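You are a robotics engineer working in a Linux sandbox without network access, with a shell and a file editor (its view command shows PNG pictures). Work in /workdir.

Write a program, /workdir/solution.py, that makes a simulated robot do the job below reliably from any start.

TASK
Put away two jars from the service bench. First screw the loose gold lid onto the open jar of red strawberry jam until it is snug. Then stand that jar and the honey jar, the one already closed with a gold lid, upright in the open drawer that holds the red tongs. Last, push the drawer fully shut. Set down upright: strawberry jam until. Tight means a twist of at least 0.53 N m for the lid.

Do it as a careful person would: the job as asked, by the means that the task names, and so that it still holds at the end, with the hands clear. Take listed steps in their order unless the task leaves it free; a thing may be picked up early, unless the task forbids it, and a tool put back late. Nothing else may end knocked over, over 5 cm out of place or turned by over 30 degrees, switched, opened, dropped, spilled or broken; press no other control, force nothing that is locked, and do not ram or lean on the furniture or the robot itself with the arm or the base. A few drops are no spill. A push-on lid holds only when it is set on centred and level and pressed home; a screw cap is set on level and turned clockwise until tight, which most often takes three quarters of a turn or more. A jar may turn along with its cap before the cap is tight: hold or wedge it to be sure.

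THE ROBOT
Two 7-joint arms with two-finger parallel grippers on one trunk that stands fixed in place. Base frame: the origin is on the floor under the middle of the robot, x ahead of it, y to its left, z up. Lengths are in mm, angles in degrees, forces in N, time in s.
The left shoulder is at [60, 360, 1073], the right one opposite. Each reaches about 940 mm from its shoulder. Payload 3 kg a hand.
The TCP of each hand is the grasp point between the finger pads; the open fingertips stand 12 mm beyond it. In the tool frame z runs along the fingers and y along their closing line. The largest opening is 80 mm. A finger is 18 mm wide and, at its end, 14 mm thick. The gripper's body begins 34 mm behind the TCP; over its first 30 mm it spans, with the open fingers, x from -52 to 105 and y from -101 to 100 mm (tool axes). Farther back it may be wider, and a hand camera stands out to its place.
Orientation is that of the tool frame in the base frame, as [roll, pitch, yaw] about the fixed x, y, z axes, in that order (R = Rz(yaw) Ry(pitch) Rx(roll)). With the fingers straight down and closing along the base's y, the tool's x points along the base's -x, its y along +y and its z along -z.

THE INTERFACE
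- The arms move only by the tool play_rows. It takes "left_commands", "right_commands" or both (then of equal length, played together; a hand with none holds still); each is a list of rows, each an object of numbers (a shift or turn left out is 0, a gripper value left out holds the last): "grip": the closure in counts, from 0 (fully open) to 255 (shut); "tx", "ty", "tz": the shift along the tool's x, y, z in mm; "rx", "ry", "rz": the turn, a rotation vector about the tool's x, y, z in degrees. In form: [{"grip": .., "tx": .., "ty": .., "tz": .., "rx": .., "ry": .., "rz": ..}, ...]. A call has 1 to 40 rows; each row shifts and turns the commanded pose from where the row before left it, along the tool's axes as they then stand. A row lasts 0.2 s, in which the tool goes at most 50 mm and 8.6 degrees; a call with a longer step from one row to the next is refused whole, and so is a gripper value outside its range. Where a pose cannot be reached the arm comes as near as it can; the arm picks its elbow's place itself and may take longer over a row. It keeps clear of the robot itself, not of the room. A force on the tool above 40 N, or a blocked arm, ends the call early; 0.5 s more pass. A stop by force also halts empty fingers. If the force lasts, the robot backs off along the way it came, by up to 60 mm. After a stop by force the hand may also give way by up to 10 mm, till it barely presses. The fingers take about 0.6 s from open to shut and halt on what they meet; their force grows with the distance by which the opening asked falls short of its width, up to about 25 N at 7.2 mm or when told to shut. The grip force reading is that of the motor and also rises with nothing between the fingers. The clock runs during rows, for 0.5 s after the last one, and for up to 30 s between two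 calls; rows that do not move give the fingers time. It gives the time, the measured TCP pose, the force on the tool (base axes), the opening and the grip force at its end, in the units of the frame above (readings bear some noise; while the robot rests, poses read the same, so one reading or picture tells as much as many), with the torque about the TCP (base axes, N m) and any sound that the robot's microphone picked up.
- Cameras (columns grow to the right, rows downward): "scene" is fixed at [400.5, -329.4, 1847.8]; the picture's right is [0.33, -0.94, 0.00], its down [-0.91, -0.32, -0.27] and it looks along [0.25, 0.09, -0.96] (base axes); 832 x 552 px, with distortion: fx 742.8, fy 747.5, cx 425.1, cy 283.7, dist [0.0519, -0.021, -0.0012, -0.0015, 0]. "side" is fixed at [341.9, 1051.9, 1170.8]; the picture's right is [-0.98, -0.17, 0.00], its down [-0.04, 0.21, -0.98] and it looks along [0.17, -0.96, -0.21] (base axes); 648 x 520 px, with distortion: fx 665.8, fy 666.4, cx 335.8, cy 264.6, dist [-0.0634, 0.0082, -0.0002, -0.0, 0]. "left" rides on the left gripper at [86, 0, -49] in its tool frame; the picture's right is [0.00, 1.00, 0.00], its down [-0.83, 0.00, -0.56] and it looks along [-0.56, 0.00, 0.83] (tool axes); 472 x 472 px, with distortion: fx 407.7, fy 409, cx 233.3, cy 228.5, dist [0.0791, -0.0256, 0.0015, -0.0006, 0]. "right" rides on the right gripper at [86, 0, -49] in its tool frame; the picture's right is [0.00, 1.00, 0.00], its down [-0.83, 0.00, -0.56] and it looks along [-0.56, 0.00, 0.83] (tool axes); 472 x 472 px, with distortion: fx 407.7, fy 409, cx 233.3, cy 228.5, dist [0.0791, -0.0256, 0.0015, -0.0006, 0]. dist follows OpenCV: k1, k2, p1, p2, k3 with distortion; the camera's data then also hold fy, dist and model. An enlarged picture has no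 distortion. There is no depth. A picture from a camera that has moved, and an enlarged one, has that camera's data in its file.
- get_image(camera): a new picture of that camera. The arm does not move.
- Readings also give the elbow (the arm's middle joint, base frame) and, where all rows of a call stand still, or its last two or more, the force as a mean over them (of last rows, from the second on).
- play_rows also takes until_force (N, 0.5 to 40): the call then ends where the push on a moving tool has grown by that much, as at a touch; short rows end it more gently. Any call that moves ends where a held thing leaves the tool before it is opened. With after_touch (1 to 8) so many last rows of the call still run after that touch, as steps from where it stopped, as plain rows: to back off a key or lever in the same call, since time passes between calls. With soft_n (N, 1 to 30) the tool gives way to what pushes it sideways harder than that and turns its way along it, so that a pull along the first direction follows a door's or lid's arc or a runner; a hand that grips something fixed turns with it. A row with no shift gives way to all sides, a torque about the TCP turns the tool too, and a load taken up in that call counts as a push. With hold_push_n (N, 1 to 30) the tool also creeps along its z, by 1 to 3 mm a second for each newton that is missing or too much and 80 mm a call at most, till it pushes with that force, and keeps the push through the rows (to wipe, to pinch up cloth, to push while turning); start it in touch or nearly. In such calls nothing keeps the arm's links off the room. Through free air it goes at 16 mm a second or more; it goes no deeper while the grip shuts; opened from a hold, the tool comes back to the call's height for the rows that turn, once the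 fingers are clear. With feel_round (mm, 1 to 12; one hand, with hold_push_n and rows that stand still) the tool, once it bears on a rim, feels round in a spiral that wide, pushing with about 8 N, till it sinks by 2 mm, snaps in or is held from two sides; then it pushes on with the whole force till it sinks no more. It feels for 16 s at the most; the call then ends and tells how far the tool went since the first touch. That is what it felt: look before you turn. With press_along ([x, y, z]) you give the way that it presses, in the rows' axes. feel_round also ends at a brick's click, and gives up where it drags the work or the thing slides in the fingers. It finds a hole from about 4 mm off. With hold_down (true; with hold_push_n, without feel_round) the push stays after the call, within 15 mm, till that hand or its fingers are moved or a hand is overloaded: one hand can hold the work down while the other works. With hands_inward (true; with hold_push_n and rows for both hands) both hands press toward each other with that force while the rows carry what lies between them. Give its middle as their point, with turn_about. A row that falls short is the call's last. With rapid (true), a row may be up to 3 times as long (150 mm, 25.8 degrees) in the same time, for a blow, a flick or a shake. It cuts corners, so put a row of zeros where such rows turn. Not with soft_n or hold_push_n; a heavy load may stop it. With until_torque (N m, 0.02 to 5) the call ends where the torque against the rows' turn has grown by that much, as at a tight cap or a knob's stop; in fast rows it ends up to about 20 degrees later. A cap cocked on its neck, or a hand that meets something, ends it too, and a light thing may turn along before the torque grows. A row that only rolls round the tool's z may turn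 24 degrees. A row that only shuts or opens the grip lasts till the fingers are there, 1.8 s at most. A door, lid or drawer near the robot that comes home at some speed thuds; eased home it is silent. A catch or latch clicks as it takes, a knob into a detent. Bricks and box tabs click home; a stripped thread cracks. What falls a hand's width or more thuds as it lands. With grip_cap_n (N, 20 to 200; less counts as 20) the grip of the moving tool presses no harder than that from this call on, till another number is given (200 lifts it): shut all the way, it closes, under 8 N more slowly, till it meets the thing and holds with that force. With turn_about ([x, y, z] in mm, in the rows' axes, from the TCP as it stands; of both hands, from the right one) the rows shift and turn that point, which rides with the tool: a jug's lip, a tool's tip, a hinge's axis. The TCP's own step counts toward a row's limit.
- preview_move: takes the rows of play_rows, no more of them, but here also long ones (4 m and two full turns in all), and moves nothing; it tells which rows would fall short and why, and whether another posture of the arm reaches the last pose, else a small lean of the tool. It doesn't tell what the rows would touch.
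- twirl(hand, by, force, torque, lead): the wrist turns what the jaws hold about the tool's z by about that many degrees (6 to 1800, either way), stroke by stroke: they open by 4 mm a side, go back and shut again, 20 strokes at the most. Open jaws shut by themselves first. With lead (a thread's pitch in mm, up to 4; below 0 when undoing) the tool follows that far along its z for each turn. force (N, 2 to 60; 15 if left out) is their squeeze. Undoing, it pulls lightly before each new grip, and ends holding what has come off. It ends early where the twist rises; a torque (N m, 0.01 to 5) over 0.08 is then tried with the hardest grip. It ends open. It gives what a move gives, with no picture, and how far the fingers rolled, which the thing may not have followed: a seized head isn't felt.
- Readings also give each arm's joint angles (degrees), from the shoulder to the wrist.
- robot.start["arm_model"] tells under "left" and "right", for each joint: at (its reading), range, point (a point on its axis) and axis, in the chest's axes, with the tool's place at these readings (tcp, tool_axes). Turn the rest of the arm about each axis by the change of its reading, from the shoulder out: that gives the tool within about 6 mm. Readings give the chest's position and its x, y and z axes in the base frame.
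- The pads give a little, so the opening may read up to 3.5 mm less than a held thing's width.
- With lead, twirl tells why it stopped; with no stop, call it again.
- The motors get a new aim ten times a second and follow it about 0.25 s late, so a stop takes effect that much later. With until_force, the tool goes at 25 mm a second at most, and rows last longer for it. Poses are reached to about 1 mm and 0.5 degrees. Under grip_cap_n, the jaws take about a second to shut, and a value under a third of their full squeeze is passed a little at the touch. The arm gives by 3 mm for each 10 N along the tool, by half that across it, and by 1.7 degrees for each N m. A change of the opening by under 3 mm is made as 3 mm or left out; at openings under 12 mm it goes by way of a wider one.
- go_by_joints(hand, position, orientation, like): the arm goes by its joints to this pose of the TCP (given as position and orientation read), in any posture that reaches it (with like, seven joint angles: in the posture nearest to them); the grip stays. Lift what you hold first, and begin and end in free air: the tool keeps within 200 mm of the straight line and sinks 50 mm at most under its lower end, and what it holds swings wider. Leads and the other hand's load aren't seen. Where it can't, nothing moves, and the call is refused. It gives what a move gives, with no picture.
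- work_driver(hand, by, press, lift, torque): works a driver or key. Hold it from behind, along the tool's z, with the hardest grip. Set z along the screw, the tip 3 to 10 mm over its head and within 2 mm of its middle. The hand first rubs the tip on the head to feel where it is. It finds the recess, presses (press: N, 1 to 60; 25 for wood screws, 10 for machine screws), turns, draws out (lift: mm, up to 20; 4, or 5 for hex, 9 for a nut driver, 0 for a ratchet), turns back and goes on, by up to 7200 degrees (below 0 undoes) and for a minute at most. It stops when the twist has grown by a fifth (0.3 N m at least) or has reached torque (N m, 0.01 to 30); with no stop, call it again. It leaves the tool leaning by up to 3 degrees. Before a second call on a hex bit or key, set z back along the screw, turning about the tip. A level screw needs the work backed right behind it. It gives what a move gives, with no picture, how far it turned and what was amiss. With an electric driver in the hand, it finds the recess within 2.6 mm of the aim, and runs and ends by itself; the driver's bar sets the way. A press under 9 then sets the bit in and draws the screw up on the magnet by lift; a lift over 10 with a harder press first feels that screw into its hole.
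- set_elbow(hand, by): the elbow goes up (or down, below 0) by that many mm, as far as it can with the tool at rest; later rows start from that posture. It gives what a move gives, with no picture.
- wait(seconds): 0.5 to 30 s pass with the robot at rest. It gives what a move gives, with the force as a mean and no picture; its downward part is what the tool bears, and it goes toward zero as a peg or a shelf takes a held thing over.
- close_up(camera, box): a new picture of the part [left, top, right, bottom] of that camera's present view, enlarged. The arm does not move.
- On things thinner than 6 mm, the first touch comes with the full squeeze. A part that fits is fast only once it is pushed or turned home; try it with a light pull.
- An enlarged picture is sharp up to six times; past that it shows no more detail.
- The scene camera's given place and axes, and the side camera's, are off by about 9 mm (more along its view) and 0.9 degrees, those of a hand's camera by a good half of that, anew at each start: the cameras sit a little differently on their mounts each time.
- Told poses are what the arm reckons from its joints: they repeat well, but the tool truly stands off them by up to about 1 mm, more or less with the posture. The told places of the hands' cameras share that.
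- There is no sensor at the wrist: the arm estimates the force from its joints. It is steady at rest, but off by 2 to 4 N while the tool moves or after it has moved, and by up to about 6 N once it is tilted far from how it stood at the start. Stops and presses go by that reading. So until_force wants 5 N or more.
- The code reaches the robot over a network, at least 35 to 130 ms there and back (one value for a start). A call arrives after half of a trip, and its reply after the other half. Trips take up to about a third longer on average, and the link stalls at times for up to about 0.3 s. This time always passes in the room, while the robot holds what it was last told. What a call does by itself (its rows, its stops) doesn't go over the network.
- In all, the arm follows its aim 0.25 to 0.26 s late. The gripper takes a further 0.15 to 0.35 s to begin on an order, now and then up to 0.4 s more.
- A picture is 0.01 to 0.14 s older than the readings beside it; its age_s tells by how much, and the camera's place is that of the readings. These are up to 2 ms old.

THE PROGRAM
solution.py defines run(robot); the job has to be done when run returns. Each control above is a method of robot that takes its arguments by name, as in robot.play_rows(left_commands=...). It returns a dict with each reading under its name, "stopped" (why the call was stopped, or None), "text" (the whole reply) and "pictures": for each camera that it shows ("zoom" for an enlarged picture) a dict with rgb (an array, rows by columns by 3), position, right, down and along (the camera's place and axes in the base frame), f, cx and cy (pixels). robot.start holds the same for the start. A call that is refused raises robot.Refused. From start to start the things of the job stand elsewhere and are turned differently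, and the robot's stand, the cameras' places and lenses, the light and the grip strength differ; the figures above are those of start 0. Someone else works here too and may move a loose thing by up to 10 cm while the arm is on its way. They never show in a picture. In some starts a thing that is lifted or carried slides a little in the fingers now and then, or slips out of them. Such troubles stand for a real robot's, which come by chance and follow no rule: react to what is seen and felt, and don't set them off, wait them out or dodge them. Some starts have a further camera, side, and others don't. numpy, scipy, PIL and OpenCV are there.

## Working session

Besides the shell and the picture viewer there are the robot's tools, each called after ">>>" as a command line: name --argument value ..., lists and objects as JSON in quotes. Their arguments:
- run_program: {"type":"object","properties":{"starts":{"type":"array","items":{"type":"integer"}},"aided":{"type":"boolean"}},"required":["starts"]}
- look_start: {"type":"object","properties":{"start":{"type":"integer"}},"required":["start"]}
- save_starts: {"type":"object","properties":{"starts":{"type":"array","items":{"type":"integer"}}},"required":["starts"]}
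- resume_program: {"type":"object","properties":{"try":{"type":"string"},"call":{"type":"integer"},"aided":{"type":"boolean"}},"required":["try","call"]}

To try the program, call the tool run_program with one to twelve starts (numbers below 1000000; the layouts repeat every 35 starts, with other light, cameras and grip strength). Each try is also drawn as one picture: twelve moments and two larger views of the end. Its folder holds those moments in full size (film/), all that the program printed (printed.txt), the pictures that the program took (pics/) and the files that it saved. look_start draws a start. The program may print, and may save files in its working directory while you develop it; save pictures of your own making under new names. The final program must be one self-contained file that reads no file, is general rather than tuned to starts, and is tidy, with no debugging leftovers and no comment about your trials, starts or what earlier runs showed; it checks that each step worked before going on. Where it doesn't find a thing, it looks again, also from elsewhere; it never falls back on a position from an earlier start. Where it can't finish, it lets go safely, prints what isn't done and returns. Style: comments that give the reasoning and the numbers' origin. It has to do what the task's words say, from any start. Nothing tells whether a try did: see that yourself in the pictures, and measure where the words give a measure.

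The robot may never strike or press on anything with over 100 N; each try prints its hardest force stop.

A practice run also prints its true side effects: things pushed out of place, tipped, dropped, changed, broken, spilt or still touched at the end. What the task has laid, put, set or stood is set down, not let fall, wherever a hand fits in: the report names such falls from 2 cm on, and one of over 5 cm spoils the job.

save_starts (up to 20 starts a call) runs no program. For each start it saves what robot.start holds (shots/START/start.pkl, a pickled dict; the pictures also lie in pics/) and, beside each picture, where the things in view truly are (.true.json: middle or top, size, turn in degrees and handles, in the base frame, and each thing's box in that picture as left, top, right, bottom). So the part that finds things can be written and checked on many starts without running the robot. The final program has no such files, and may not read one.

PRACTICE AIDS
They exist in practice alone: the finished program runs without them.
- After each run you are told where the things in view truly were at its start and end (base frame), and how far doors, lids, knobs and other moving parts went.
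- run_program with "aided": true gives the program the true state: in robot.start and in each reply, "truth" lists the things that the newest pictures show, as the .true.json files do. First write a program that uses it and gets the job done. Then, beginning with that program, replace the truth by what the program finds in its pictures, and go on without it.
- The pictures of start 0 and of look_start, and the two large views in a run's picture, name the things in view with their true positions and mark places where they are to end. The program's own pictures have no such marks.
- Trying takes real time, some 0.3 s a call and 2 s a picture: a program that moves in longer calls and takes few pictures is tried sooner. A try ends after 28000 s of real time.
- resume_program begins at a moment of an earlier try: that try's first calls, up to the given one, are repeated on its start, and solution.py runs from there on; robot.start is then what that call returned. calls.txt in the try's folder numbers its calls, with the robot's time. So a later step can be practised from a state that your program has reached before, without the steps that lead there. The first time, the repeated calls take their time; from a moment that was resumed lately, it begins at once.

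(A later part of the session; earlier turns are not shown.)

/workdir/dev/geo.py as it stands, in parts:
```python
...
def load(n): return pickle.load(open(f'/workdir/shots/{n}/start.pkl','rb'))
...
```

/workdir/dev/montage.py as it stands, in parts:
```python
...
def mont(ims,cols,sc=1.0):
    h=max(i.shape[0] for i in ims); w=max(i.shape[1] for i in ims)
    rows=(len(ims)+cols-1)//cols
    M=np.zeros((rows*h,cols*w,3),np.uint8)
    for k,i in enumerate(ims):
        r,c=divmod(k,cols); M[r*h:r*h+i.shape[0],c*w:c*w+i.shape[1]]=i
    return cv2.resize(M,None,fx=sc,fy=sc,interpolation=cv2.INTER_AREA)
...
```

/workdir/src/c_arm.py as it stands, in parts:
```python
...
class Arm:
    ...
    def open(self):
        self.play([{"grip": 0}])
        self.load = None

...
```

```bash
cd /workdir && ls -la . src dev runs | head -100 && cat src/a_head.py
```

```text
.:
total 48
drwxr-xr-x  8 agent agent  4096 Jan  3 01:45 .
drwxr-xr-x 22 root  root   4096 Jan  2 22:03 ..
drwxr-xr-x  2 agent agent  4096 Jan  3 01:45 dev
drwxr-xr-x  2 agent agent  4096 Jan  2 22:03 pics
drwxr-xr-x 20 agent agent  4096 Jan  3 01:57 runs
drwxr-xr-x 39 agent agent  4096 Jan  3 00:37 shots
-rw-r--r--  1 agent agent 15783 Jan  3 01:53 solution.py
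drwxr-xr-x  2 agent agent  4096 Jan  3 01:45 src
drwxr-xr-x  3 agent agent  4096 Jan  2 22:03 start0

dev:
total 20120
drwxr-xr-x 2 agent agent    4096 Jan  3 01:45 .
drwxr-xr-x 8 agent agent    4096 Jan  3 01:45 ..
-rw-r--r-- 1 agent agent 3749259 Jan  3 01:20 a.png
-rw-r--r-- 1 agent agent    1006 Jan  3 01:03 ba0.py
-rw-r--r-- 1 agent agent    2263 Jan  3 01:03 ba1.py
-rw-r--r-- 1 agent agent    1577 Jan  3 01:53 collect.py
-rw-r--r-- 1 agent agent  684906 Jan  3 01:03 d1.png
-rw-r--r-- 1 agent agent  726469 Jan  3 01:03 d2.png
-rw-r--r-- 1 agent agent  856489 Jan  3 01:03 d3.png
-rw-r--r-- 1 agent agent  862806 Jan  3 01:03 d4.png
-rw-r--r-- 1 agent agent    1028 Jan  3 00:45 geo.py
-rw-r--r-- 1 agent agent 3290859 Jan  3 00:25 m0.png
-rw-r--r-- 1 agent agent 3334808 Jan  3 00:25 m1.png
-rw-r--r-- 1 agent agent 3286856 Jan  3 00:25 m2.png
-rw-r--r-- 1 agent agent 3743190 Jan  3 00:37 m3.png
-rw-r--r-- 1 agent agent     799 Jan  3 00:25 montage.py
-rw-r--r-- 1 agent agent    2473 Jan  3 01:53 spy.py
-rw-r--r-- 1 agent agent     246 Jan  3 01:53 stub.py
-rw-r--r-- 1 agent agent     835 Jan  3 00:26 tab.py
-rw-r--r-- 1 agent agent    3651 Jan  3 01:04 xlib.py

runs:
total 80
drwxr-xr-x 20 agent agent 4096 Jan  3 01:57 .
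drwxr-xr-x  8 agent agent 4096 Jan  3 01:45 ..
drwxr-xr-x  4 agent agent 4096 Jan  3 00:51 003_start1
drwxr-xr-x  4 agent agent 4096 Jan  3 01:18 004_start1
drwxr-xr-x  4 agent agent 4096 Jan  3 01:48 005_start22
drwxr-xr-x  4 agent agent 4096 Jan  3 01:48 005_start25
drwxr-xr-x  4 agent agent 4096 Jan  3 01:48 005_start4
drwxr-xr-x  4 agent agent 4096 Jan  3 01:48 005_start7
drwxr-xr-x  4 agent agent 4096 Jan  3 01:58 006_start0
drwxr-xr-x  4 agent agent 4096 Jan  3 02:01 006_start11
drwxr-xr-x  4 agent agent 4096 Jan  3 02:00 006_start14
drwxr-xr-x  4 agent agent 4096 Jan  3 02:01 006_start2
drwxr-xr-x  4 agent agent 4096 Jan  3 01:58 006_start22
drwxr-xr-x  4 agent agent 4096 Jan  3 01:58 006_start24
drwxr-xr-x  4 agent agent 4096 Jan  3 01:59 006_start25
drwxr-xr-x  4 agent agent 4096 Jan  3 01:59 006_start3
drwxr-xr-x  4 agent agent 4096 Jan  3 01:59 006_start30
drwxr-xr-x  4 agent agent 4096 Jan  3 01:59 006_start4
drwxr-xr-x  4 agent agent 4096 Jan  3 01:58 006_start7
drwxr-xr-x  4 agent agent 4096 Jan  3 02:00 006_start9

src:
total 24
drwxr-xr-x 2 agent agent 4096 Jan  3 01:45 .
drwxr-xr-x 8 agent agent 4096 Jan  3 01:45 ..
-rw-r--r-- 1 agent agent 3172 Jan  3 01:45 a_head.py
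-rw-r--r-- 1 agent agent 8315 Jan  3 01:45 c_arm.py
"""Screw the lid onto the jam jar, stand both jars in the drawer, push the drawer shut.

One hand sets the lid on the standing jar and runs it down the thread while pressing
the jar onto the bench.  It then lifts the jar into the other hand, which holds the
glass while the lid is tightened against a measured torque.  Things beyond the reach
of an upright hand are first brought nearer with a leaning one.

Lengths are in mm, angles in degrees, forces in N, all in the robot's base frame.
"""
from collections import namedtuple

import cv2
import numpy as np
from scipy.optimize import minimize
from scipy.spatial.transform import Rotation

UP = np.array([0.0, 0.0, 1.0])

# The bench and its drawer, triangulated from hand-camera pictures.
BENCH_Z = 900.0
SLAB_Z = 860.0          # underside of the worktop
BENCH_END = 265.0       # left end of the worktop, from the drawer's middle
FLOOR_Z = 610.0         # inside of the drawer
WALL_Z = 683.0          # top of the drawer's walls
PANEL_Z = 719.0         # top of its front panel
HANDLE_Z = 645.0
# Depths behind the outer face of the front panel.
HANDLE_DEPTH = -39.0    # axis of the 12 mm bar
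PANEL_DEPTH = 17.0
WALL_DEPTH = 30.0       # inner face of the front wall
OVERHANG = 43.0         # the worktop's edge stands this far before a shut panel
# Half widths.
HANDLE_HALF, INNER_HALF, OUTER_HALF, PANEL_HALF = 100.0, 207.0, 219.0, 245.0

# The things.  `top` is the height of the lid's top or of the jar's rim, `width` the
# diameter there, and `grip` the height of the TCP when the pads span that part.
Shape = namedtuple("Shape", "top width grip")
LID = Shape(top=14.0, width=60.5, grip=15.0)        # fingertips 3 mm off the bench
OPEN_JAM = Shape(top=103.0, width=55.0, grip=99.0)
SHUT_JAM = Shape(top=107.0, width=60.5, grip=104.0)
HONEY = Shape(top=99.0, width=59.5, grip=96.0)
LID_HEIGHT = 14.0
JAR_RADIUS = 36.0


class Trouble(Exception):
    """A step did not work; the job looks again and retries."""


def unit(bearing):
    """Level unit vector at this angle from the x axis."""
    return np.array([np.cos(np.radians(bearing)), np.sin(np.radians(bearing)), 0.0])


def at_height(point, z):
    return np.array([point[0], point[1], z], float)


def apart(a, b):
    """Level distance between two points."""
    return float(np.hypot(a[0] - b[0], a[1] - b[1]))


def circle(centre, radius, count):
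    turn = np.linspace(0, 2 * np.pi, count, endpoint=False)
    return centre + radius * np.stack([np.cos(turn), np.sin(turn), 0 * turn], -1)


class Drawer(namedtuple("Drawer", "origin bearing edge")):
    """Middle of the front panel's outer face (on the floor), the direction in which
    the drawer shuts, and the depth of the worktop's edge behind that face."""

    def point(self, depth, left, z):
        depth, left, z = (np.asarray(v, float)[..., None] for v in (depth, left, z))
        return (self.origin + depth * unit(self.bearing)
                + left * unit(self.bearing + 90) + z * UP)

    def local(self, point):
        """Depth and leftward offset of a point."""
        offset = point - self.origin
        return offset @ unit(self.bearing), offset @ unit(self.bearing + 90)
```

```bash
cd /workdir && cat src/c_arm.py && cat dev/stub.py dev/spy.py dev/collect.py
```

```text
# ----------------------------------------------------------------------------- arms

# From the arm model: the wrist's centre lies 207 mm behind the TCP and 88 mm off the
# tool's axis, and at most 719 mm from the shoulder.  The limits keep the elbow bent.
WRIST_BEHIND, WRIST_ASIDE = 207.0, 88.0
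EASY_STRETCH, FULL_STRETCH = 695.0, 713.0
LEAST_STRETCH = 400.0   # nearer than this, a leaning hand runs joint 6 into its stop
# The hand as boxes in the tool frame (low corner, high corner): open fingers, body,
# the block on its back, camera with stalk, last link.
HAND_BOXES = np.array([[[-10, -62, -34], [10, 62, 12]],
                       [[-31, -101, -100], [31, 101, -34]],
                       [[-52, -15, -80], [0, 15, -40]],
                       [[0, -16, -100], [110, 16, -34]],
                       [[-55, -100, -300], [55, 100, -100]]], float)
# The two links before the last lie on the shoulder's side however the hand is spun.
WRIST_BOX = np.array([[0, -95, -270], [150, 95, -145]], float)
TOUCH = 7.0             # clear of the 2 to 4 N error of the moving force estimate


def attitude(bearing, lean=0.0, spin=0.0):
    """Tool axes: fingers leaning from straight down toward `bearing`, the hand spun
    anticlockwise about them.  An upright hand's camera looks toward bearing + spin."""
    return Rotation.from_euler("ZYZ", [bearing, 180.0 - lean, -spin], degrees=True).as_matrix()


def hand_clearance(position, angles, points):
    """Least distance between the hand at this pose and any of the points."""
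    def to_box(local, box):
        outside = np.maximum(np.maximum(box[0] - local, local - box[1]), 0)
        return np.linalg.norm(outside, axis=1).min()

    if not len(points):
        return np.inf
    local = (points - position) @ attitude(*angles)
    unspun = (points - position) @ attitude(*angles[:2])
    return min(to_box(unspun, WRIST_BOX), *(to_box(local, box) for box in HAND_BOXES))


class Arm:
    """One arm.  Poses are a TCP position and the angles that `attitude` takes; the
    angles are not wrapped, so they also say which way round the wrist turns."""

    def __init__(self, robot, readings, name):
        self.robot, self.readings, self.name = robot, readings, name
        # The arms mirror each other.  Joint 7 lets the right hand spin from -119 to 209
        # degrees off its bearing from the shoulder, the left hand from -209 to 119.
        self.side = 1.0 if name == "right" else -1.0
        model = robot.start["arm_model"][name]
        self.shoulder = np.add(robot.start["chest position"], model["point"][1])
        view = -self.axes[:, 0]
        self.angles = np.array([np.degrees(np.arctan2(view[1], view[0])), 0.0, 0.0])
        self.camera_error = np.zeros(4)
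        self.load = None        # name of the thing in the fingers

    def read(self, what):
        return np.array(self.readings[f"{self.name}_{what}"], float)

    @property
    def position(self):
        return self.read("position")

    @property
    def axes(self):
        return Rotation.from_euler("xyz", self.read("orientation"), degrees=True).as_matrix()

    def bearing_to(self, point):
        offset = point[:2] - self.shoulder[:2]
        return float(np.degrees(np.arctan2(offset[1], offset[0])))

    def stretch(self, position, angles=(0.0, 0.0, 0.0)):
        """Distance from the shoulder to the wrist's centre at this pose."""
        fingers = attitude(*angles)[:, 2]
        offset = position - WRIST_BEHIND * fingers - self.shoulder
        along = offset @ fingers
        return float(np.hypot(along, np.linalg.norm(offset - along * fingers) - WRIST_ASIDE))

    def drawn_in(self, position, angles=(0.0, 0.0, 0.0)):
        """The position, moved toward the shoulder as far as the reach demands."""
        while self.stretch(position, angles) > FULL_STRETCH:
            position = position - 2.0 * unit(self.bearing_to(position))
        return position

    def play(self, rows, **options):
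        """Play rows, 40 to a call; tell why they were stopped, if they were."""
        for first in range(0, len(rows), 40):
            reply = self.robot.play_rows(
                **{f"{self.name}_commands": rows[first:first + 40]}, **options)
            self.readings.update(reply)
            if reply["stopped"]:
                return reply["stopped"]
        return None

    def go(self, position, angles=None, step=40.0, **options):
        """Go straight to a pose in steps of at most `step` mm; tell why it stopped early."""
        start, first = self.position, self.angles
        last = first if angles is None else np.array(angles, float)
        # What the present attitude lacks of its nominal one is made up along the way.
        lack = Rotation.from_matrix(attitude(*first).T @ self.axes).as_rotvec()
        swing = abs(last[1] - first[1]) + np.degrees(np.linalg.norm(lack))
        if max(first[1], last[1]) > 0:
            swing += abs(last[0] - first[0]) + abs(last[2] - first[2])
        else:
            swing += abs(last[0] + last[2] - first[0] - first[2])
        count = int(np.ceil(max(1, np.linalg.norm(position - start) / step, swing / 8.0)))
        # Shorter rows at both ends spare the load a jolt.
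        shares = [0.35, 0.7] + [1.0] * (count - 2) + [0.7, 0.35] if count > 2 else [1.0] * count
        parts = np.cumsum([0.0] + shares) / sum(shares)
        places = [start + part * (position - start) for part in parts]
        turns = [first + part * (last - first) for part in parts]
        frames = [attitude(*turn) @ Rotation.from_rotvec((1 - part) * lack).as_matrix()
                  for turn, part in zip(turns, parts)]
        rows = []
        for i in range(len(shares)):
            shift = (places[i + 1] - places[i]) @ frames[i]
            turn = Rotation.from_matrix(frames[i].T @ frames[i + 1]).as_rotvec(degrees=True)
            rows.append(dict(zip(("tx", "ty", "tz", "rx", "ry", "rz"),
                                 map(float, (*shift, *turn)))))
        stopped = self.play(rows, **options)
        self.angles = last
        if stopped:
            misses = [np.linalg.norm(place - self.position) + 100 * np.linalg.norm(frame - self.axes)
                      for place, frame in zip(places, frames)]
            self.angles = turns[int(np.argmin(misses))]
        return stopped

    def move(self, position, angles=None, step=40.0, within=3.0):
        """Go through free air and end `within` so many mm of the position."""
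        if self.load:
            step = min(step, 28.0)
        for _ in range(3):
            stopped = self.go(position, angles, step)
            if stopped:
                raise Trouble(f"the {self.name} arm was stopped: {stopped}")
            if np.linalg.norm(position - self.position) <= within:
                return
        if np.linalg.norm(position - self.position) > max(within, 4.0):
            raise Trouble(f"the {self.name} arm cannot reach {np.round(position)}")

    def feel(self, position, force=TOUCH, step=4.0):
        """Creep to a position; tell whether something was touched on the way."""
        stopped = self.go(position, step=step, until_force=force)
        self.check_load()
        return bool(stopped)

    def spin(self, clockwise, rate, **options):
        """Turn about the fingers' axis, `rate` degrees a row; tell why it stopped early."""
        count = int(np.ceil(abs(clockwise) / rate))
        before = self.axes
        stopped = self.play([{"rz": clockwise / count}] * count, **options)
        if stopped:
            clockwise = Rotation.from_matrix(before.T @ self.axes).as_rotvec(degrees=True)[2]
        self.angles = self.angles - [0.0, 0.0, clockwise]
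        return stopped

    def open(self):
        self.play([{"grip": 0}])
        self.load = None

    def close(self):
        """Shut the fingers; give the width that they met."""
        self.play([{"grip": 255}])
        return float(self.read("opening"))

    def check_load(self):
        # Everything that is carried here is over 50 mm wide.
        if self.load and self.read("opening") < 45.0:
            raise Trouble(f"the {self.load} slipped out of the {self.name} hand")

    def look(self):
        picture = self.robot.get_image(camera=self.name)["pictures"][self.name]
        return View(picture, self.camera_error)


# ---- development stub: truth instead of vision
class View:
    def __init__(s,picture,err): s.picture=picture
def tfind(name): return MEM.get(name)
def tpos(name):
    t=tfind(name); return None if t is None else at_height(t['centre'],BENCH_Z)
# ---- development shim: logs calls and stores pictures with the truth
import pickle, sys
SHOTS=[]; LOGF=open('log.txt','w'); MEM={}
_print=print
def log(*a): _print(*a,file=LOGF,flush=True)
def print(*a): log('>>',*a); _print(*a)
def remember(T):
    hon=[np.array(t['centre']) for t in T if t['name']=='honey jar' and 'centre' in t]
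    for t in T:
        if t['name'].startswith('strawberry') and 'size' in t: MEM['jam']=t
        if t['name']=='honey jar' and 'size' in t: MEM['honey']=t
        if t['name'].startswith('second') and 'axis' in t: MEM['drawer']=t
    for t in T:
        if t['name']=='lid' and 'size' in t and not('honey' in MEM and np.linalg.norm(np.subtract(t['centre'],MEM['honey']['centre']))<50): MEM['lid']=t
class Spy:
    def __init__(s,r): s.r=r; s.start=r.start; s.Refused=r.Refused; remember(r.start.get('truth') or []); s.last=dict(r.start)
    def __getattr__(s,n):
        f=getattr(s.r,n)
        def g(**k):
            o=f(**k); fr=sys._getframe(1); st=[]
            while fr and fr.f_code.co_name not in('run','_run'): st.append(fr.f_code.co_name); fr=fr.f_back
            st='<'.join(x for x in st if x not in('play','go','<listcomp>','<genexpr>'))
            remember(o.get('truth') or [])
            if 'left_position' in o: s.last=o
            if n in('get_image','close_up'):
                h=k['camera']; p=dict(list(o['pictures'].values())[0])
                SHOTS.append(dict(tag=st,cam=h,pic=p,truth=o.get('truth'),mem=dict(MEM),state={a:b for a,b in s.last.items() if a.startswith(('left','right','time'))}))
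                tt=[(t['name'][:3],[int(v) for v in t['centre']],t['yaw'],t['tilt']) for t in (o.get('truth') or []) if t['name'][:3] in('str','lid','hon') and 'yaw' in t]
                log('  PIC',len(SHOTS)-1,h,st,tt)
            elif 'left_position' in o:
                h='left' if 'left_commands' in k or k.get('hand')=='left' else 'right'
                snd=[l for l in o['text'].split('\n') if any(w in l for w in('sound','heard','thud','click','crack','short'))]
                log(f"  {o['time_s']:6.1f} {h[0]} {st}",o[h+'_position'],o[h+'_orientation'],'F',o[h+'_wrist_force'],'Tz',o[h+'_wrist_torque'][2],'op',o[h+'_opening'],o[h+'_grip_force'],'q',[int(v) for v in o[h+'_joint angles']],('STOP '+o['stopped'][:110]) if o['stopped'] else '',*snd)
            return o
        return g
_run=run
def run(robot):
    try: _run(Spy(robot))
    finally: pickle.dump(SHOTS,open('shots.pkl','wb'))
def run(robot):
    rd=dict(robot.start); L=Arm(robot,rd,'left'); R=Arm(robot,rd,'right'); arms=[R,L]
    park=lambda a:a.move(np.array([300,-a.side*500,1300.]),(0,0,0))
    for a in sorted(arms,key=lambda a:a.side*a.position[1]):
        a.move(a.drawn_in(at_height(a.position,1300))); park(a)
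    for a in arms:
        for h in (-35,0,35):
            a.move(np.array([420,-a.side*300,1340.]),(a.side*h,0,0)); a.look()
        park(a)
    t=tfind('drawer'); ax=-np.array(t['axis']); b=np.degrees(np.arctan2(ax[1],ax[0])); D=Drawer(at_height(t['handles'][0],0)+39*unit(b),b,197)
    a=min(arms,key=lambda a:apart(a.shoulder,D.origin))
    a.move(D.point(90,0,1130),(b,-22,0)); a.look(); park(a)
    for name,sh in (('lid',LID),('jam',OPEN_JAM),('honey',HONEY)):
        P=tpos(name)
        if P is None: continue
        a=min(arms,key=lambda a:apart(a.shoulder,P)); psi=a.bearing_to(P)
        z=1060 if name=='lid' else 1080
        if a.stretch(at_height(P,z))<=FULL_STRETCH:
            for sp in (0,180):
                a.move(at_height(P,z),(psi,0,a.side*sp),within=1); a.look(); P=tpos(name)
                if a.stretch(at_height(P,z))>FULL_STRETCH: break
        else:
            G=P+UP*sh.grip
            for lean in (15,30,45,55,62):
                if a.stretch(G,(psi,lean,0))<EASY_STRETCH: break
            ang=(psi,lean,a.side*180); Q=G-70*attitude(*ang)[:,2]+UP*30; Q[2]=max(Q[2],1060)
            a.move(a.drawn_in(at_height(Q,1200),ang),ang); a.move(a.drawn_in(Q,ang)); a.look()
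        a.move(a.drawn_in(at_height(a.position,1200),a.angles)); park(a)
```

```bash
cd /workdir && cat dev/geo.py dev/montage.py dev/tab.py dev/ba0.py; sed -n 1,200p dev/xlib.py
```

```text
import numpy as np,cv2,pickle
from scipy.spatial.transform import Rotation as Rot
def load(n): return pickle.load(open(f'/workdir/shots/{n}/start.pkl','rb'))
def K(p): return np.array([[p['f'],0,p['cx']],[0,p.get('fy',p['f']),p['cy']],[0,0,1.]])
def D(p): return np.array(p.get('dist',[0,0,0,0,0]),float)
def Rc(p): 
    R=np.array([p['right'],p['down'],p['along']],float); u,s,v=np.linalg.svd(R); return u@v
def proj(p,X):
    X=np.asarray(X,float); c=(X.reshape(-1,3)-p['position'])@Rc(p).T
    x=c[:,0]/c[:,2]; y=c[:,1]/c[:,2]; k1,k2,p1,p2,k3=D(p); r=x*x+y*y
    g=1+k1*r+k2*r*r+k3*r**3
    u=x*g+2*p1*x*y+p2*(r+2*x*x); v=y*g+p1*(r+2*y*y)+2*p2*x*y
    return np.stack([u*p['f']+p['cx'],v*p.get('fy',p['f'])+p['cy']],-1).reshape(X.shape[:-1]+(2,))
def ray(p,uv):
    n=cv2.undistortPoints(np.asarray(uv,float).reshape(-1,1,2),K(p),D(p)).reshape(-1,2)
    d=np.c_[n,np.ones(len(n))]@Rc(p); return d/np.linalg.norm(d,axis=1)[:,None]
def onz(p,uv,z):
    d=ray(p,uv); return p['position']+d*((z-p['position'][2])/d[:,2])[:,None]
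import pickle,cv2,numpy as np,sys
def mont(ims,cols,sc=1.0):
    h=max(i.shape[0] for i in ims); w=max(i.shape[1] for i in ims)
    rows=(len(ims)+cols-1)//cols
    M=np.zeros((rows*h,cols*w,3),np.uint8)
    for k,i in enumerate(ims):
        r,c=divmod(k,cols); M[r*h:r*h+i.shape[0],c*w:c*w+i.shape[1]]=i
    return cv2.resize(M,None,fx=sc,fy=sc,interpolation=cv2.INTER_AREA)
if __name__=='__main__':
    for j,rg in enumerate([range(0,6),range(6,12),range(12,20)]):
        ims=[]
        for n in rg:
            s=pickle.load(open(f'shots/{n}/start.pkl','rb'))
            im=s['pictures']['scene']['rgb'][:,:,::-1].copy()
            cv2.putText(im,str(n),(10,30),0,1,(0,255,255),2)
            ims.append(im)
        cv2.imwrite(f'dev/m{j}.png',mont(ims,2 if j<2 else 3,0.9 if j<2 else 0.75))
import json,pickle,glob,sys
import numpy as np
def truth(n):
    T={}
    for f in glob.glob(f'/workdir/shots/{n}/pics/*.true.json'):
        for t in json.load(open(f))['things']:
            nm=t['name']
            if nm=='lid': nm='lid' if t['centre'][2]<950 else 'hlid'
            if nm in T and 'centre' not in t: continue
            T[nm]=t
    return T
if __name__=='__main__':
  for n in map(int,sys.argv[1:]):
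    T=truth(n); s=pickle.load(open(f'shots/{n}/start.pkl','rb'))
    print(n,'L',s['left_position'],'R',s['right_position'],'cam',s['pictures']['scene']['position'],s['pictures']['scene']['f'], s['pictures']['left']['f'],list(s['pictures']))
    print('    ',{k[:10]:(v.get('centre',v) if 'drawer' not in k else (v.get('centre',v),v.get('handles'),v.get('now'),v.get('axis'))) for k,v in T.items() if k!='hlid'})
import sys; sys.path.insert(0,'/workdir/dev')
from geo import *
from scipy.optimize import least_squares
S=pickle.load(open('/workdir/runs/003_start1/shots.pkl','rb'))
P=[s['pic'] for s in S if s['cam']=='right']; tags=[s['tag'] for s in S if s['cam']=='right']
def fix(p,e):
    q=dict(p); R=Rc(p); q['position']=p['position']+R.T@e[:3]; R2=Rot.from_rotvec(e[3:6],degrees=True).as_matrix().T@R
    q['right'],q['down'],q['along']=R2; return q
if __name__=='__main__':
    for t in ['d2','d3','d4','d1']:
        p=P[tags.index(t)]
        im=cv2.resize(p['rgb'][:,:,::-1],None,fx=2,fy=2,interpolation=cv2.INTER_CUBIC)
        for k in range(0,472,50):
            cv2.line(im,(2*k,0),(2*k,8),(0,255,255)); cv2.putText(im,str(k),(2*k,20),0,.4,(0,255,255)); cv2.line(im,(0,2*k),(8,2*k),(0,255,255)); cv2.putText(im,str(k),(10,2*k+4),0,.4,(0,255,255))
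        cv2.imwrite(f'/workdir/dev/{t}.png',im)
    cv2.imwrite('/workdir/dev/a.png',np.hstack([cv2.imread(f'/workdir/dev/{t}.png') for t in ['d2','d3']]))
import numpy as np, pickle, cv2
from scipy.spatial.transform import Rotation as Rot
def down(yaw=0,tilt=0,roll=0):
    return (Rot.from_euler('z',yaw,degrees=True)*Rot.from_euler('y',180-tilt,degrees=True)*Rot.from_euler('z',roll,degrees=True)).as_matrix()
class B:
    def __init__(s,robot): s.r=robot; s.s=robot.start; s.shots=[]; s.truth=robot.start.get('truth')
    def call(s,name,**k):
        o=getattr(s.r,name)(**k)
        if 'left_position' in o: s.s=o
        return o
    def pose(s,h): return np.array(s.s[h+'_position']),Rot.from_euler('xyz',s.s[h+'_orientation'],degrees=True).as_matrix()
    def rows(s,h,P,R=None,step=40,rs=8):
        p,r=s.pose(h); R=r if R is None else R; P=np.array(P,float)
        w=Rot.from_matrix(r.T@R).as_rotvec(degrees=True)
        n=int(max(1,np.ceil(np.linalg.norm(P-p)/step),np.ceil(np.linalg.norm(w)/rs)))
        out=[]
        for i in range(n):
            ri=r@Rot.from_rotvec(w*i/n,degrees=True).as_matrix(); t=ri.T@(P-p)/n
            out.append(dict(tx=t[0],ty=t[1],tz=t[2],rx=w[0]/n,ry=w[1]/n,rz=w[2]/n))
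        return [{k:float(v) for k,v in x.items()} for x in out]
    def play(s,h,rows,**k):
        for i in range(0,len(rows),40):
            o=s.call('play_rows',**{h+'_commands':rows[i:i+40]},**k)
            if o['stopped']: print('STOP',o['stopped']); break
        return o
    def move(s,h,P,R=None,step=40,**k):
        o=s.play(h,s.rows(h,P,R,step),**k); s.show(h,'move '+str(np.round(P,1))); return o
    def grip(s,h,g,**k):
        o=s.play(h,[{'grip':g}],**k); s.show(h,f'grip {g}'); return o
    def show(s,h,t=''):
        o=s.s; print(t,'| t',o['time_s'],o[h+'_position'],o[h+'_orientation'],'F',o[h+'_wrist_force'],'T',o[h+'_wrist_torque'],'open',o[h+'_opening'],o[h+'_grip_force'],'q',o[h+'_joint angles'])
    def pic(s,c,tag=''):
        o=s.call('get_image',camera=c); p=o['pictures'][c]; s.shots.append(dict(tag=tag,cam=c,pic=p,state={k:v for k,v in o.items() if k!='pictures'}))
        pickle.dump(s.shots,open('shots.pkl','wb')); s.truth=o.get('truth'); return p
def find(tr,name,low=False):
    for t in tr['things'] if isinstance(tr,dict) else tr:
        if t['name'].startswith(name) and 'centre' in t and (not low or t['centre'][2]<950): return np.array(t['centre'])
def rodr(a,t):
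    K=np.array([[0,-a[2],a[1]],[a[2],0,-a[0]],[-a[1],a[0],0]]); return np.eye(3)+np.sin(t)*K+(1-np.cos(t))*K@K
class Kin:
    def __init__(s,start,h):
        m=start['arm_model'][h]; c=np.array(start['chest position'])
        s.at=np.array(m['at']); s.lo,s.hi=np.array(m['range']).T; s.pt=np.array(m['point'])+c; s.ax=np.array(m['axis']); s.ax/=np.linalg.norm(s.ax,axis=1)[:,None]
        s.tcp=np.array(m['tcp'])+c; s.R=Rot.from_matrix(np.array(m['tool_axes']).T).as_matrix()
    def fk(s,q):
        R=np.eye(3); t=np.zeros(3); P=[];A=[]
        for p,a,d in zip(s.pt,s.ax,np.radians(q-s.at)):
            P.append(R@p+t); A.append(R@a); r=rodr(a,d); t=t+R@(p-r@p); R=R@r
        return R@s.tcp+t,R@s.R,np.array(P),np.array(A)
    def ik(s,P,R,q,n=60,m=6,pull=0.05):
        q=np.array(q,float); mid=(s.lo+s.hi)/2; half=(s.hi-s.lo)/2
        for i in range(n):
            p,r,Ps,A=s.fk(q); e=np.r_[(P-p)/300,Rot.from_matrix(R@r.T).as_rotvec()]
            J=np.r_[np.cross(A,p-Ps).T/300,A.T]; Ji=J.T@np.linalg.inv(J@J.T+0.002*np.eye(6))
            d=Ji@e
            if i<n-12:
                u=(q-mid)/half; d+=(np.eye(7)-np.linalg.pinv(J)@J)@(-pull*10*u**5/np.radians(half)*2)
            d*=min(1,0.3/(np.abs(d).max()+1e-9)); q=np.clip(q+np.degrees(d),s.lo+m,s.hi-m)
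        p,r,Ps,A=s.fk(q); return q,np.linalg.norm(P-p)+300*Rot.from_matrix(R@r.T).magnitude(),Ps
```

```bash
cd /workdir && cut -c1-230 runs/006_start4/log.txt | tail -22; echo; cut -c1-230 runs/006_start25/log.txt | tail -24
```

```text
  PIC 6 right look [('str', [755, -687, 951], -149.0, 0), ('hon', [977, -492, 948], -81.0, 0), ('lid', [695, -620, 907], -135.0, 0), ('lid', [977, -492, 992], -81.0, 0)]
    30.9 r move<<lambda> [299.8, -502.1, 1299.8] [179.6, -0.1, -179.7] F [2.0, 0.2, -2.7] Tz -0.02 op 80.0 0.0 q [-18, -46, -6, 124, -4, 101, -24] 
    34.3 r move [696.1, -621.4, 1061.7] [180.0, 0.0, 157.7] F [0.2, -0.5, 0.3] Tz -0.13 op 80.0 0.1 q [-18, 25, -5, 84, 2, 70, -1] 
    35.0 r move [694.1, -620.2, 1059.3] [180.0, 0.1, 157.7] F [0.9, -0.3, 0.6] Tz -0.07 op 80.0 0.1 q [-18, 25, -5, 85, 2, 69, -1] 
    35.8 r move [695.5, -620.0, 1060.8] [180.0, 0.1, 157.7] F [1.0, 0.0, -1.3] Tz -0.09 op 80.0 0.0 q [-18, 25, -5, 85, 2, 69, -1] 
  PIC 7 right look [('str', [755, -687, 951], -149.0, 0), ('hon', [977, -492, 948], -81.0, 0), ('lid', [695, -620, 907], -135.0, 0), ('lid', [977, -492, 992], -81.0, 0)]
    41.4 r move [695.7, -620.7, 1060.2] [179.9, 0.1, -22.1] F [0.8, 1.2, 0.7] Tz -0.01 op 80.0 0.1 q [-37, 26, 18, 84, -8, 70, -175] 
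    42.1 r move [694.9, -619.7, 1060.1] [-180.0, 0.0, -22.2] F [1.3, 1.1, 0.6] Tz -0.09 op 80.0 0.1 q [-37, 26, 18, 85, -8, 70, -175] 
  PIC 8 right look [('str', [755, -687, 951], -149.0, 0), ('hon', [977, -492, 948], -81.0, 0), ('lid', [695, -620, 907], -135.0, 0), ('lid', [977, -492, 992], -81.0, 0)]
    43.9 r move [693.9, -620.0, 1199.6] [-180.0, -0.1, -22.8] F [-0.1, -0.3, -0.6] Tz -0.2 op 80.0 0.0 q [-35, 27, 18, 63, -8, 90, -175] 
    48.8 r move<<lambda> [299.0, -500.5, 1299.7] [-179.9, -0.1, -179.8] F [2.4, -0.3, 0.8] Tz 0.02 op 80.0 0.0 q [-58, -48, 14, 124, 11, 103, -46] 
    52.7 r move [756.3, -686.2, 1079.6] [179.8, -0.2, 154.8] F [2.3, 0.9, -1.0] Tz -0.09 op 80.0 0.2 q [-37, 53, 30, 39, -23, 91, 6] 
    53.5 r move [755.2, -687.2, 1080.7] [-179.8, 0.0, 154.8] F [2.4, 1.5, -0.7] Tz -0.07 op 80.0 0.1 q [-37, 52, 30, 41, -24, 90, 6] 
  PIC 9 right look [('str', [755, -687, 951], -149.0, 0), ('hon', [977, -492, 948], -81.0, 0), ('lid', [695, -620, 907], -135.0, 0), ('lid', [977, -492, 992], -81.0, 0)]
    59.1 r move [754.8, -687.6, 1080.7] [-179.8, -0.2, -25.0] F [0.9, 0.1, 0.1] Tz -0.14 op 80.0 0.1 q [-43, 56, 48, 40, -38, 93, -169] 
  PIC 10 right look [('str', [755, -687, 951], -149.0, 0), ('hon', [977, -492, 948], -81.0, 0), ('lid', [695, -620, 907], -135.0, 0), ('lid', [977, -492, 992], -81.0, 0)]
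    60.9 r move [707.9, -664.2, 1200.1] [180.0, 0.0, -25.1] F [1.4, 0.2, -0.9] Tz 0.04 op 80.0 0.1 q [-46, 45, 50, 42, -33, 102, -169] 
    65.8 r move<<lambda> [299.8, -498.1, 1300.0] [-179.7, 0.3, 179.8] F [0.9, -0.4, -0.5] Tz -0.19 op 80.0 0.1 q [-94, -61, 28, 122, 26, 112, -69] 
    73.3 r move [916.7, -483.0, 1198.3] [-179.7, -61.3, -9.3] F [-0.9, 0.5, -1.1] Tz -0.2 op 80.0 0.0 q [-163, -41, 147, 70, 47, 14, -208] 
    74.0 r move [916.5, -483.1, 1198.4] [-179.7, -61.3, -9.3] F [-0.9, 0.4, -1.0] Tz -0.2 op 80.0 0.0 q [-163, -41, 147, 70, 47, 14, -208]  right hand out of reach, approached as far as the arm can: row 1 (row 1: joint 1, 7 at its
    75.0 r move [916.7, -481.6, 1176.4] [-180.0, -60.9, -9.6] F [2.7, 1.6, 0.4] Tz -0.18 op 80.0 0.0 q [-163, -42, 148, 72, 48, 12, -209]  right hand out of reach, approached as far as the arm can: row 2 (row 2: joint 1, 7 at its 
    75.9 r move [917.6, -479.9, 1163.3] [179.1, -60.9, -9.2] F [1.8, 2.1, -0.7] Tz -0.27 op 80.0 0.0 q [-163, -43, 148, 72, 49, 10, -209]  right hand out of reach, approached as far as the arm can: row 2 (row 2: joint 1, 7 at its 

    23.7 l move [419.5, 300.6, 1339.8] [179.9, -0.4, 144.7] F [-0.7, 0.8, -0.4] Tz -0.1 op 80.0 0.0 q [13, -29, -2, 107, -1, 102, -24] 
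  PIC 5 left look [('str', [985, -280, 951], 16.0, 0), ('hon', [800, 11, 948], 77.0, 0)]
    25.9 l move<<lambda> [298.9, 499.2, 1300.5] [-179.7, 0.4, -179.7] F [-1.5, -0.9, -0.3] Tz -0.14 op 80.0 0.0 q [-1, -49, -14, 124, -11, 103, -13] 
    30.0 r move [577.4, -22.4, 1127.6] [-179.9, -21.8, -179.9] F [-0.2, -2.5, -3.7] Tz -0.12 op 80.0 0.1 q [11, 26, 25, 73, 1, 99, 35] 
  PIC 6 right look [('str', [985, -280, 951], 16.0, 0), ('hon', [800, 11, 948], 77.0, 0), ('lid', [800, 11, 992], 77.0, 0), ('lid', [780, -98, 907], -90.0, 0)]
    34.1 r move<<lambda> [300.4, -500.1, 1302.3] [180.0, -0.3, 179.9] F [2.8, -0.7, -2.4] Tz -0.14 op 80.0 0.0 q [-11, -46, -9, 124, -7, 102, -19] 
    38.5 r move [780.3, -98.3, 1059.9] [179.8, 0.1, -160.1] F [-1.8, -1.9, -4.8] Tz -0.09 op 80.0 0.0 q [13, 47, 12, 49, -9, 83, 3] 
  PIC 7 right look [('str', [985, -280, 951], 16.0, 0), ('hon', [800, 11, 948], 77.0, 0), ('lid', [800, 11, 992], 77.0, 0), ('lid', [780, -98, 907], -90.0, 0)]
    44.1 r move [779.9, -98.6, 1059.8] [179.6, 0.3, 20.2] F [1.5, -2.0, -0.3] Tz -0.24 op 80.0 0.0 q [4, 51, 34, 47, -26, 86, -171] 
  PIC 8 right look [('str', [985, -280, 951], 16.0, 0), ('hon', [800, 11, 948], 77.0, 0), ('lid', [800, 11, 992], 77.0, 0), ('lid', [780, -98, 907], -90.0, 0)]
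    45.9 r move [733.1, -115.6, 1199.9] [-179.8, -0.1, 20.0] F [-1.0, -0.8, -3.2] Tz -0.22 op 80.0 0.0 q [3, 41, 36, 43, -23, 99, -172] 
    52.0 r move<<lambda> [298.8, -498.7, 1298.2] [180.0, 0.4, 179.9] F [1.6, -2.3, -2.7] Tz -0.12 op 80.0 0.1 q [-56, -49, 13, 125, 10, 102, -45] 
    59.2 r move [922.9, -286.1, 1196.7] [-179.5, -61.6, 4.3] F [-2.5, -3.2, -2.3] Tz -0.04 op 80.0 0.0 q [-11, 38, 21, 72, -35, 10, -155] 
    60.0 r move [923.1, -285.1, 1200.5] [179.7, -61.9, 5.4] F [-1.9, -1.3, -3.6] Tz -0.17 op 80.0 0.1 q [-12, 38, 21, 71, -35, 10, -156] 
    61.7 r move [924.1, -284.8, 1061.3] [179.7, -61.9, 5.5] F [-1.0, -2.4, -4.0] Tz -0.02 op 80.0 0.1 q [-1, 46, 2, 75, -43, -5, -141] 
  PIC 9 right look [('str', [985, -280, 951], 16.0, 0), ('hon', [800, 11, 948], 77.0, 0), ('lid', [780, -98, 907], -90.0, 0), ('lid', [800, 11, 992], 77.0, 0)]
    63.5 r move [923.6, -285.2, 1200.4] [-179.7, -62.3, 4.4] F [-2.8, -2.2, -5.7] Tz -0.14 op 80.0 0.0 q [-12, 39, 22, 71, -38, 10, -154] 
    70.6 r move<<lambda> [299.7, -499.9, 1300.7] [180.0, 0.1, -179.8] F [0.2, -1.5, -1.8] Tz -0.1 op 80.0 0.0 q [-57, -48, 14, 124, 10, 103, -45] 
    77.4 l move [767.7, 27.4, 1196.8] [-179.9, -14.7, -25.1] F [-1.2, 0.4, 0.6] Tz 0.03 op 80.0 0.0 q [31, 41, -13, 43, 9, 81, -182] 
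    78.2 l move [766.9, 26.6, 1199.9] [179.8, -15.1, -25.6] F [-0.4, -0.3, -0.5] Tz -0.01 op 80.0 0.0 q [31, 40, -13, 44, 9, 80, -183] 
    79.7 l move [784.0, 19.0, 1094.0] [-179.7, -15.1, -25.1] F [-1.4, 0.2, -0.6] Tz -0.11 op 80.0 0.0 q [32, 41, -12, 59, 8, 64, -183] 
  PIC 10 left look [('str', [985, -280, 951], 16.0, 0), ('hon', [800, 11, 948], 77.0, 0), ('lid', [800, 11, 992], 77.0, 0), ('lid', [780, -98, 907], -90.0, 0)]
    81.3 l move [768.0, 27.8, 1200.6] [179.9, -15.0, -25.0] F [-1.4, -0.8, -0.2] Tz 0.12 op 80.0 0.2 q [30, 41, -10, 43, 7, 80, -182] 
    87.9 l move<<lambda> [301.0, 500.6, 1300.1] [-179.9, 0.1, 180.0] F [-0.8, 0.3, -1.3] Tz 0.03 op 80.0 0.0 q [0, -49, -15, 124, -12, 103, -13] 
```

```bash
cd /workdir && cat > dev/show.py <<'EOF'
import sys,pickle,cv2,numpy as np
sys.path.insert(0,'/workdir/dev')
from montage import mont
def shots(run): return pickle.load(open(f'/workdir/runs/{run}/shots.pkl','rb'))
if __name__=='__main__':
    ims=[]
    cols=int(sys.argv[1]); sc=float(sys.argv[2])
    for a in sys.argv[3:]:
        run,idx=a.split(':'); S=shots(run)
        ids=range(len(S)) if idx=='*' else [int(i) for i in idx.split(',')]
        for i in ids:
            if i>=len(S): continue
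            im=S[i]['pic']['rgb'][:,:,::-1].copy(); cv2.putText(im,f'{run[4:]}:{i}',(5,20),0,.7,(0,255,255),2); ims.append(im)
    cv2.imwrite('/workdir/dev/a.png',mont(ims,cols,sc))
EOF
python3 dev/show.py 4 0.85 006_start25:*
```

```text
(no output)
```

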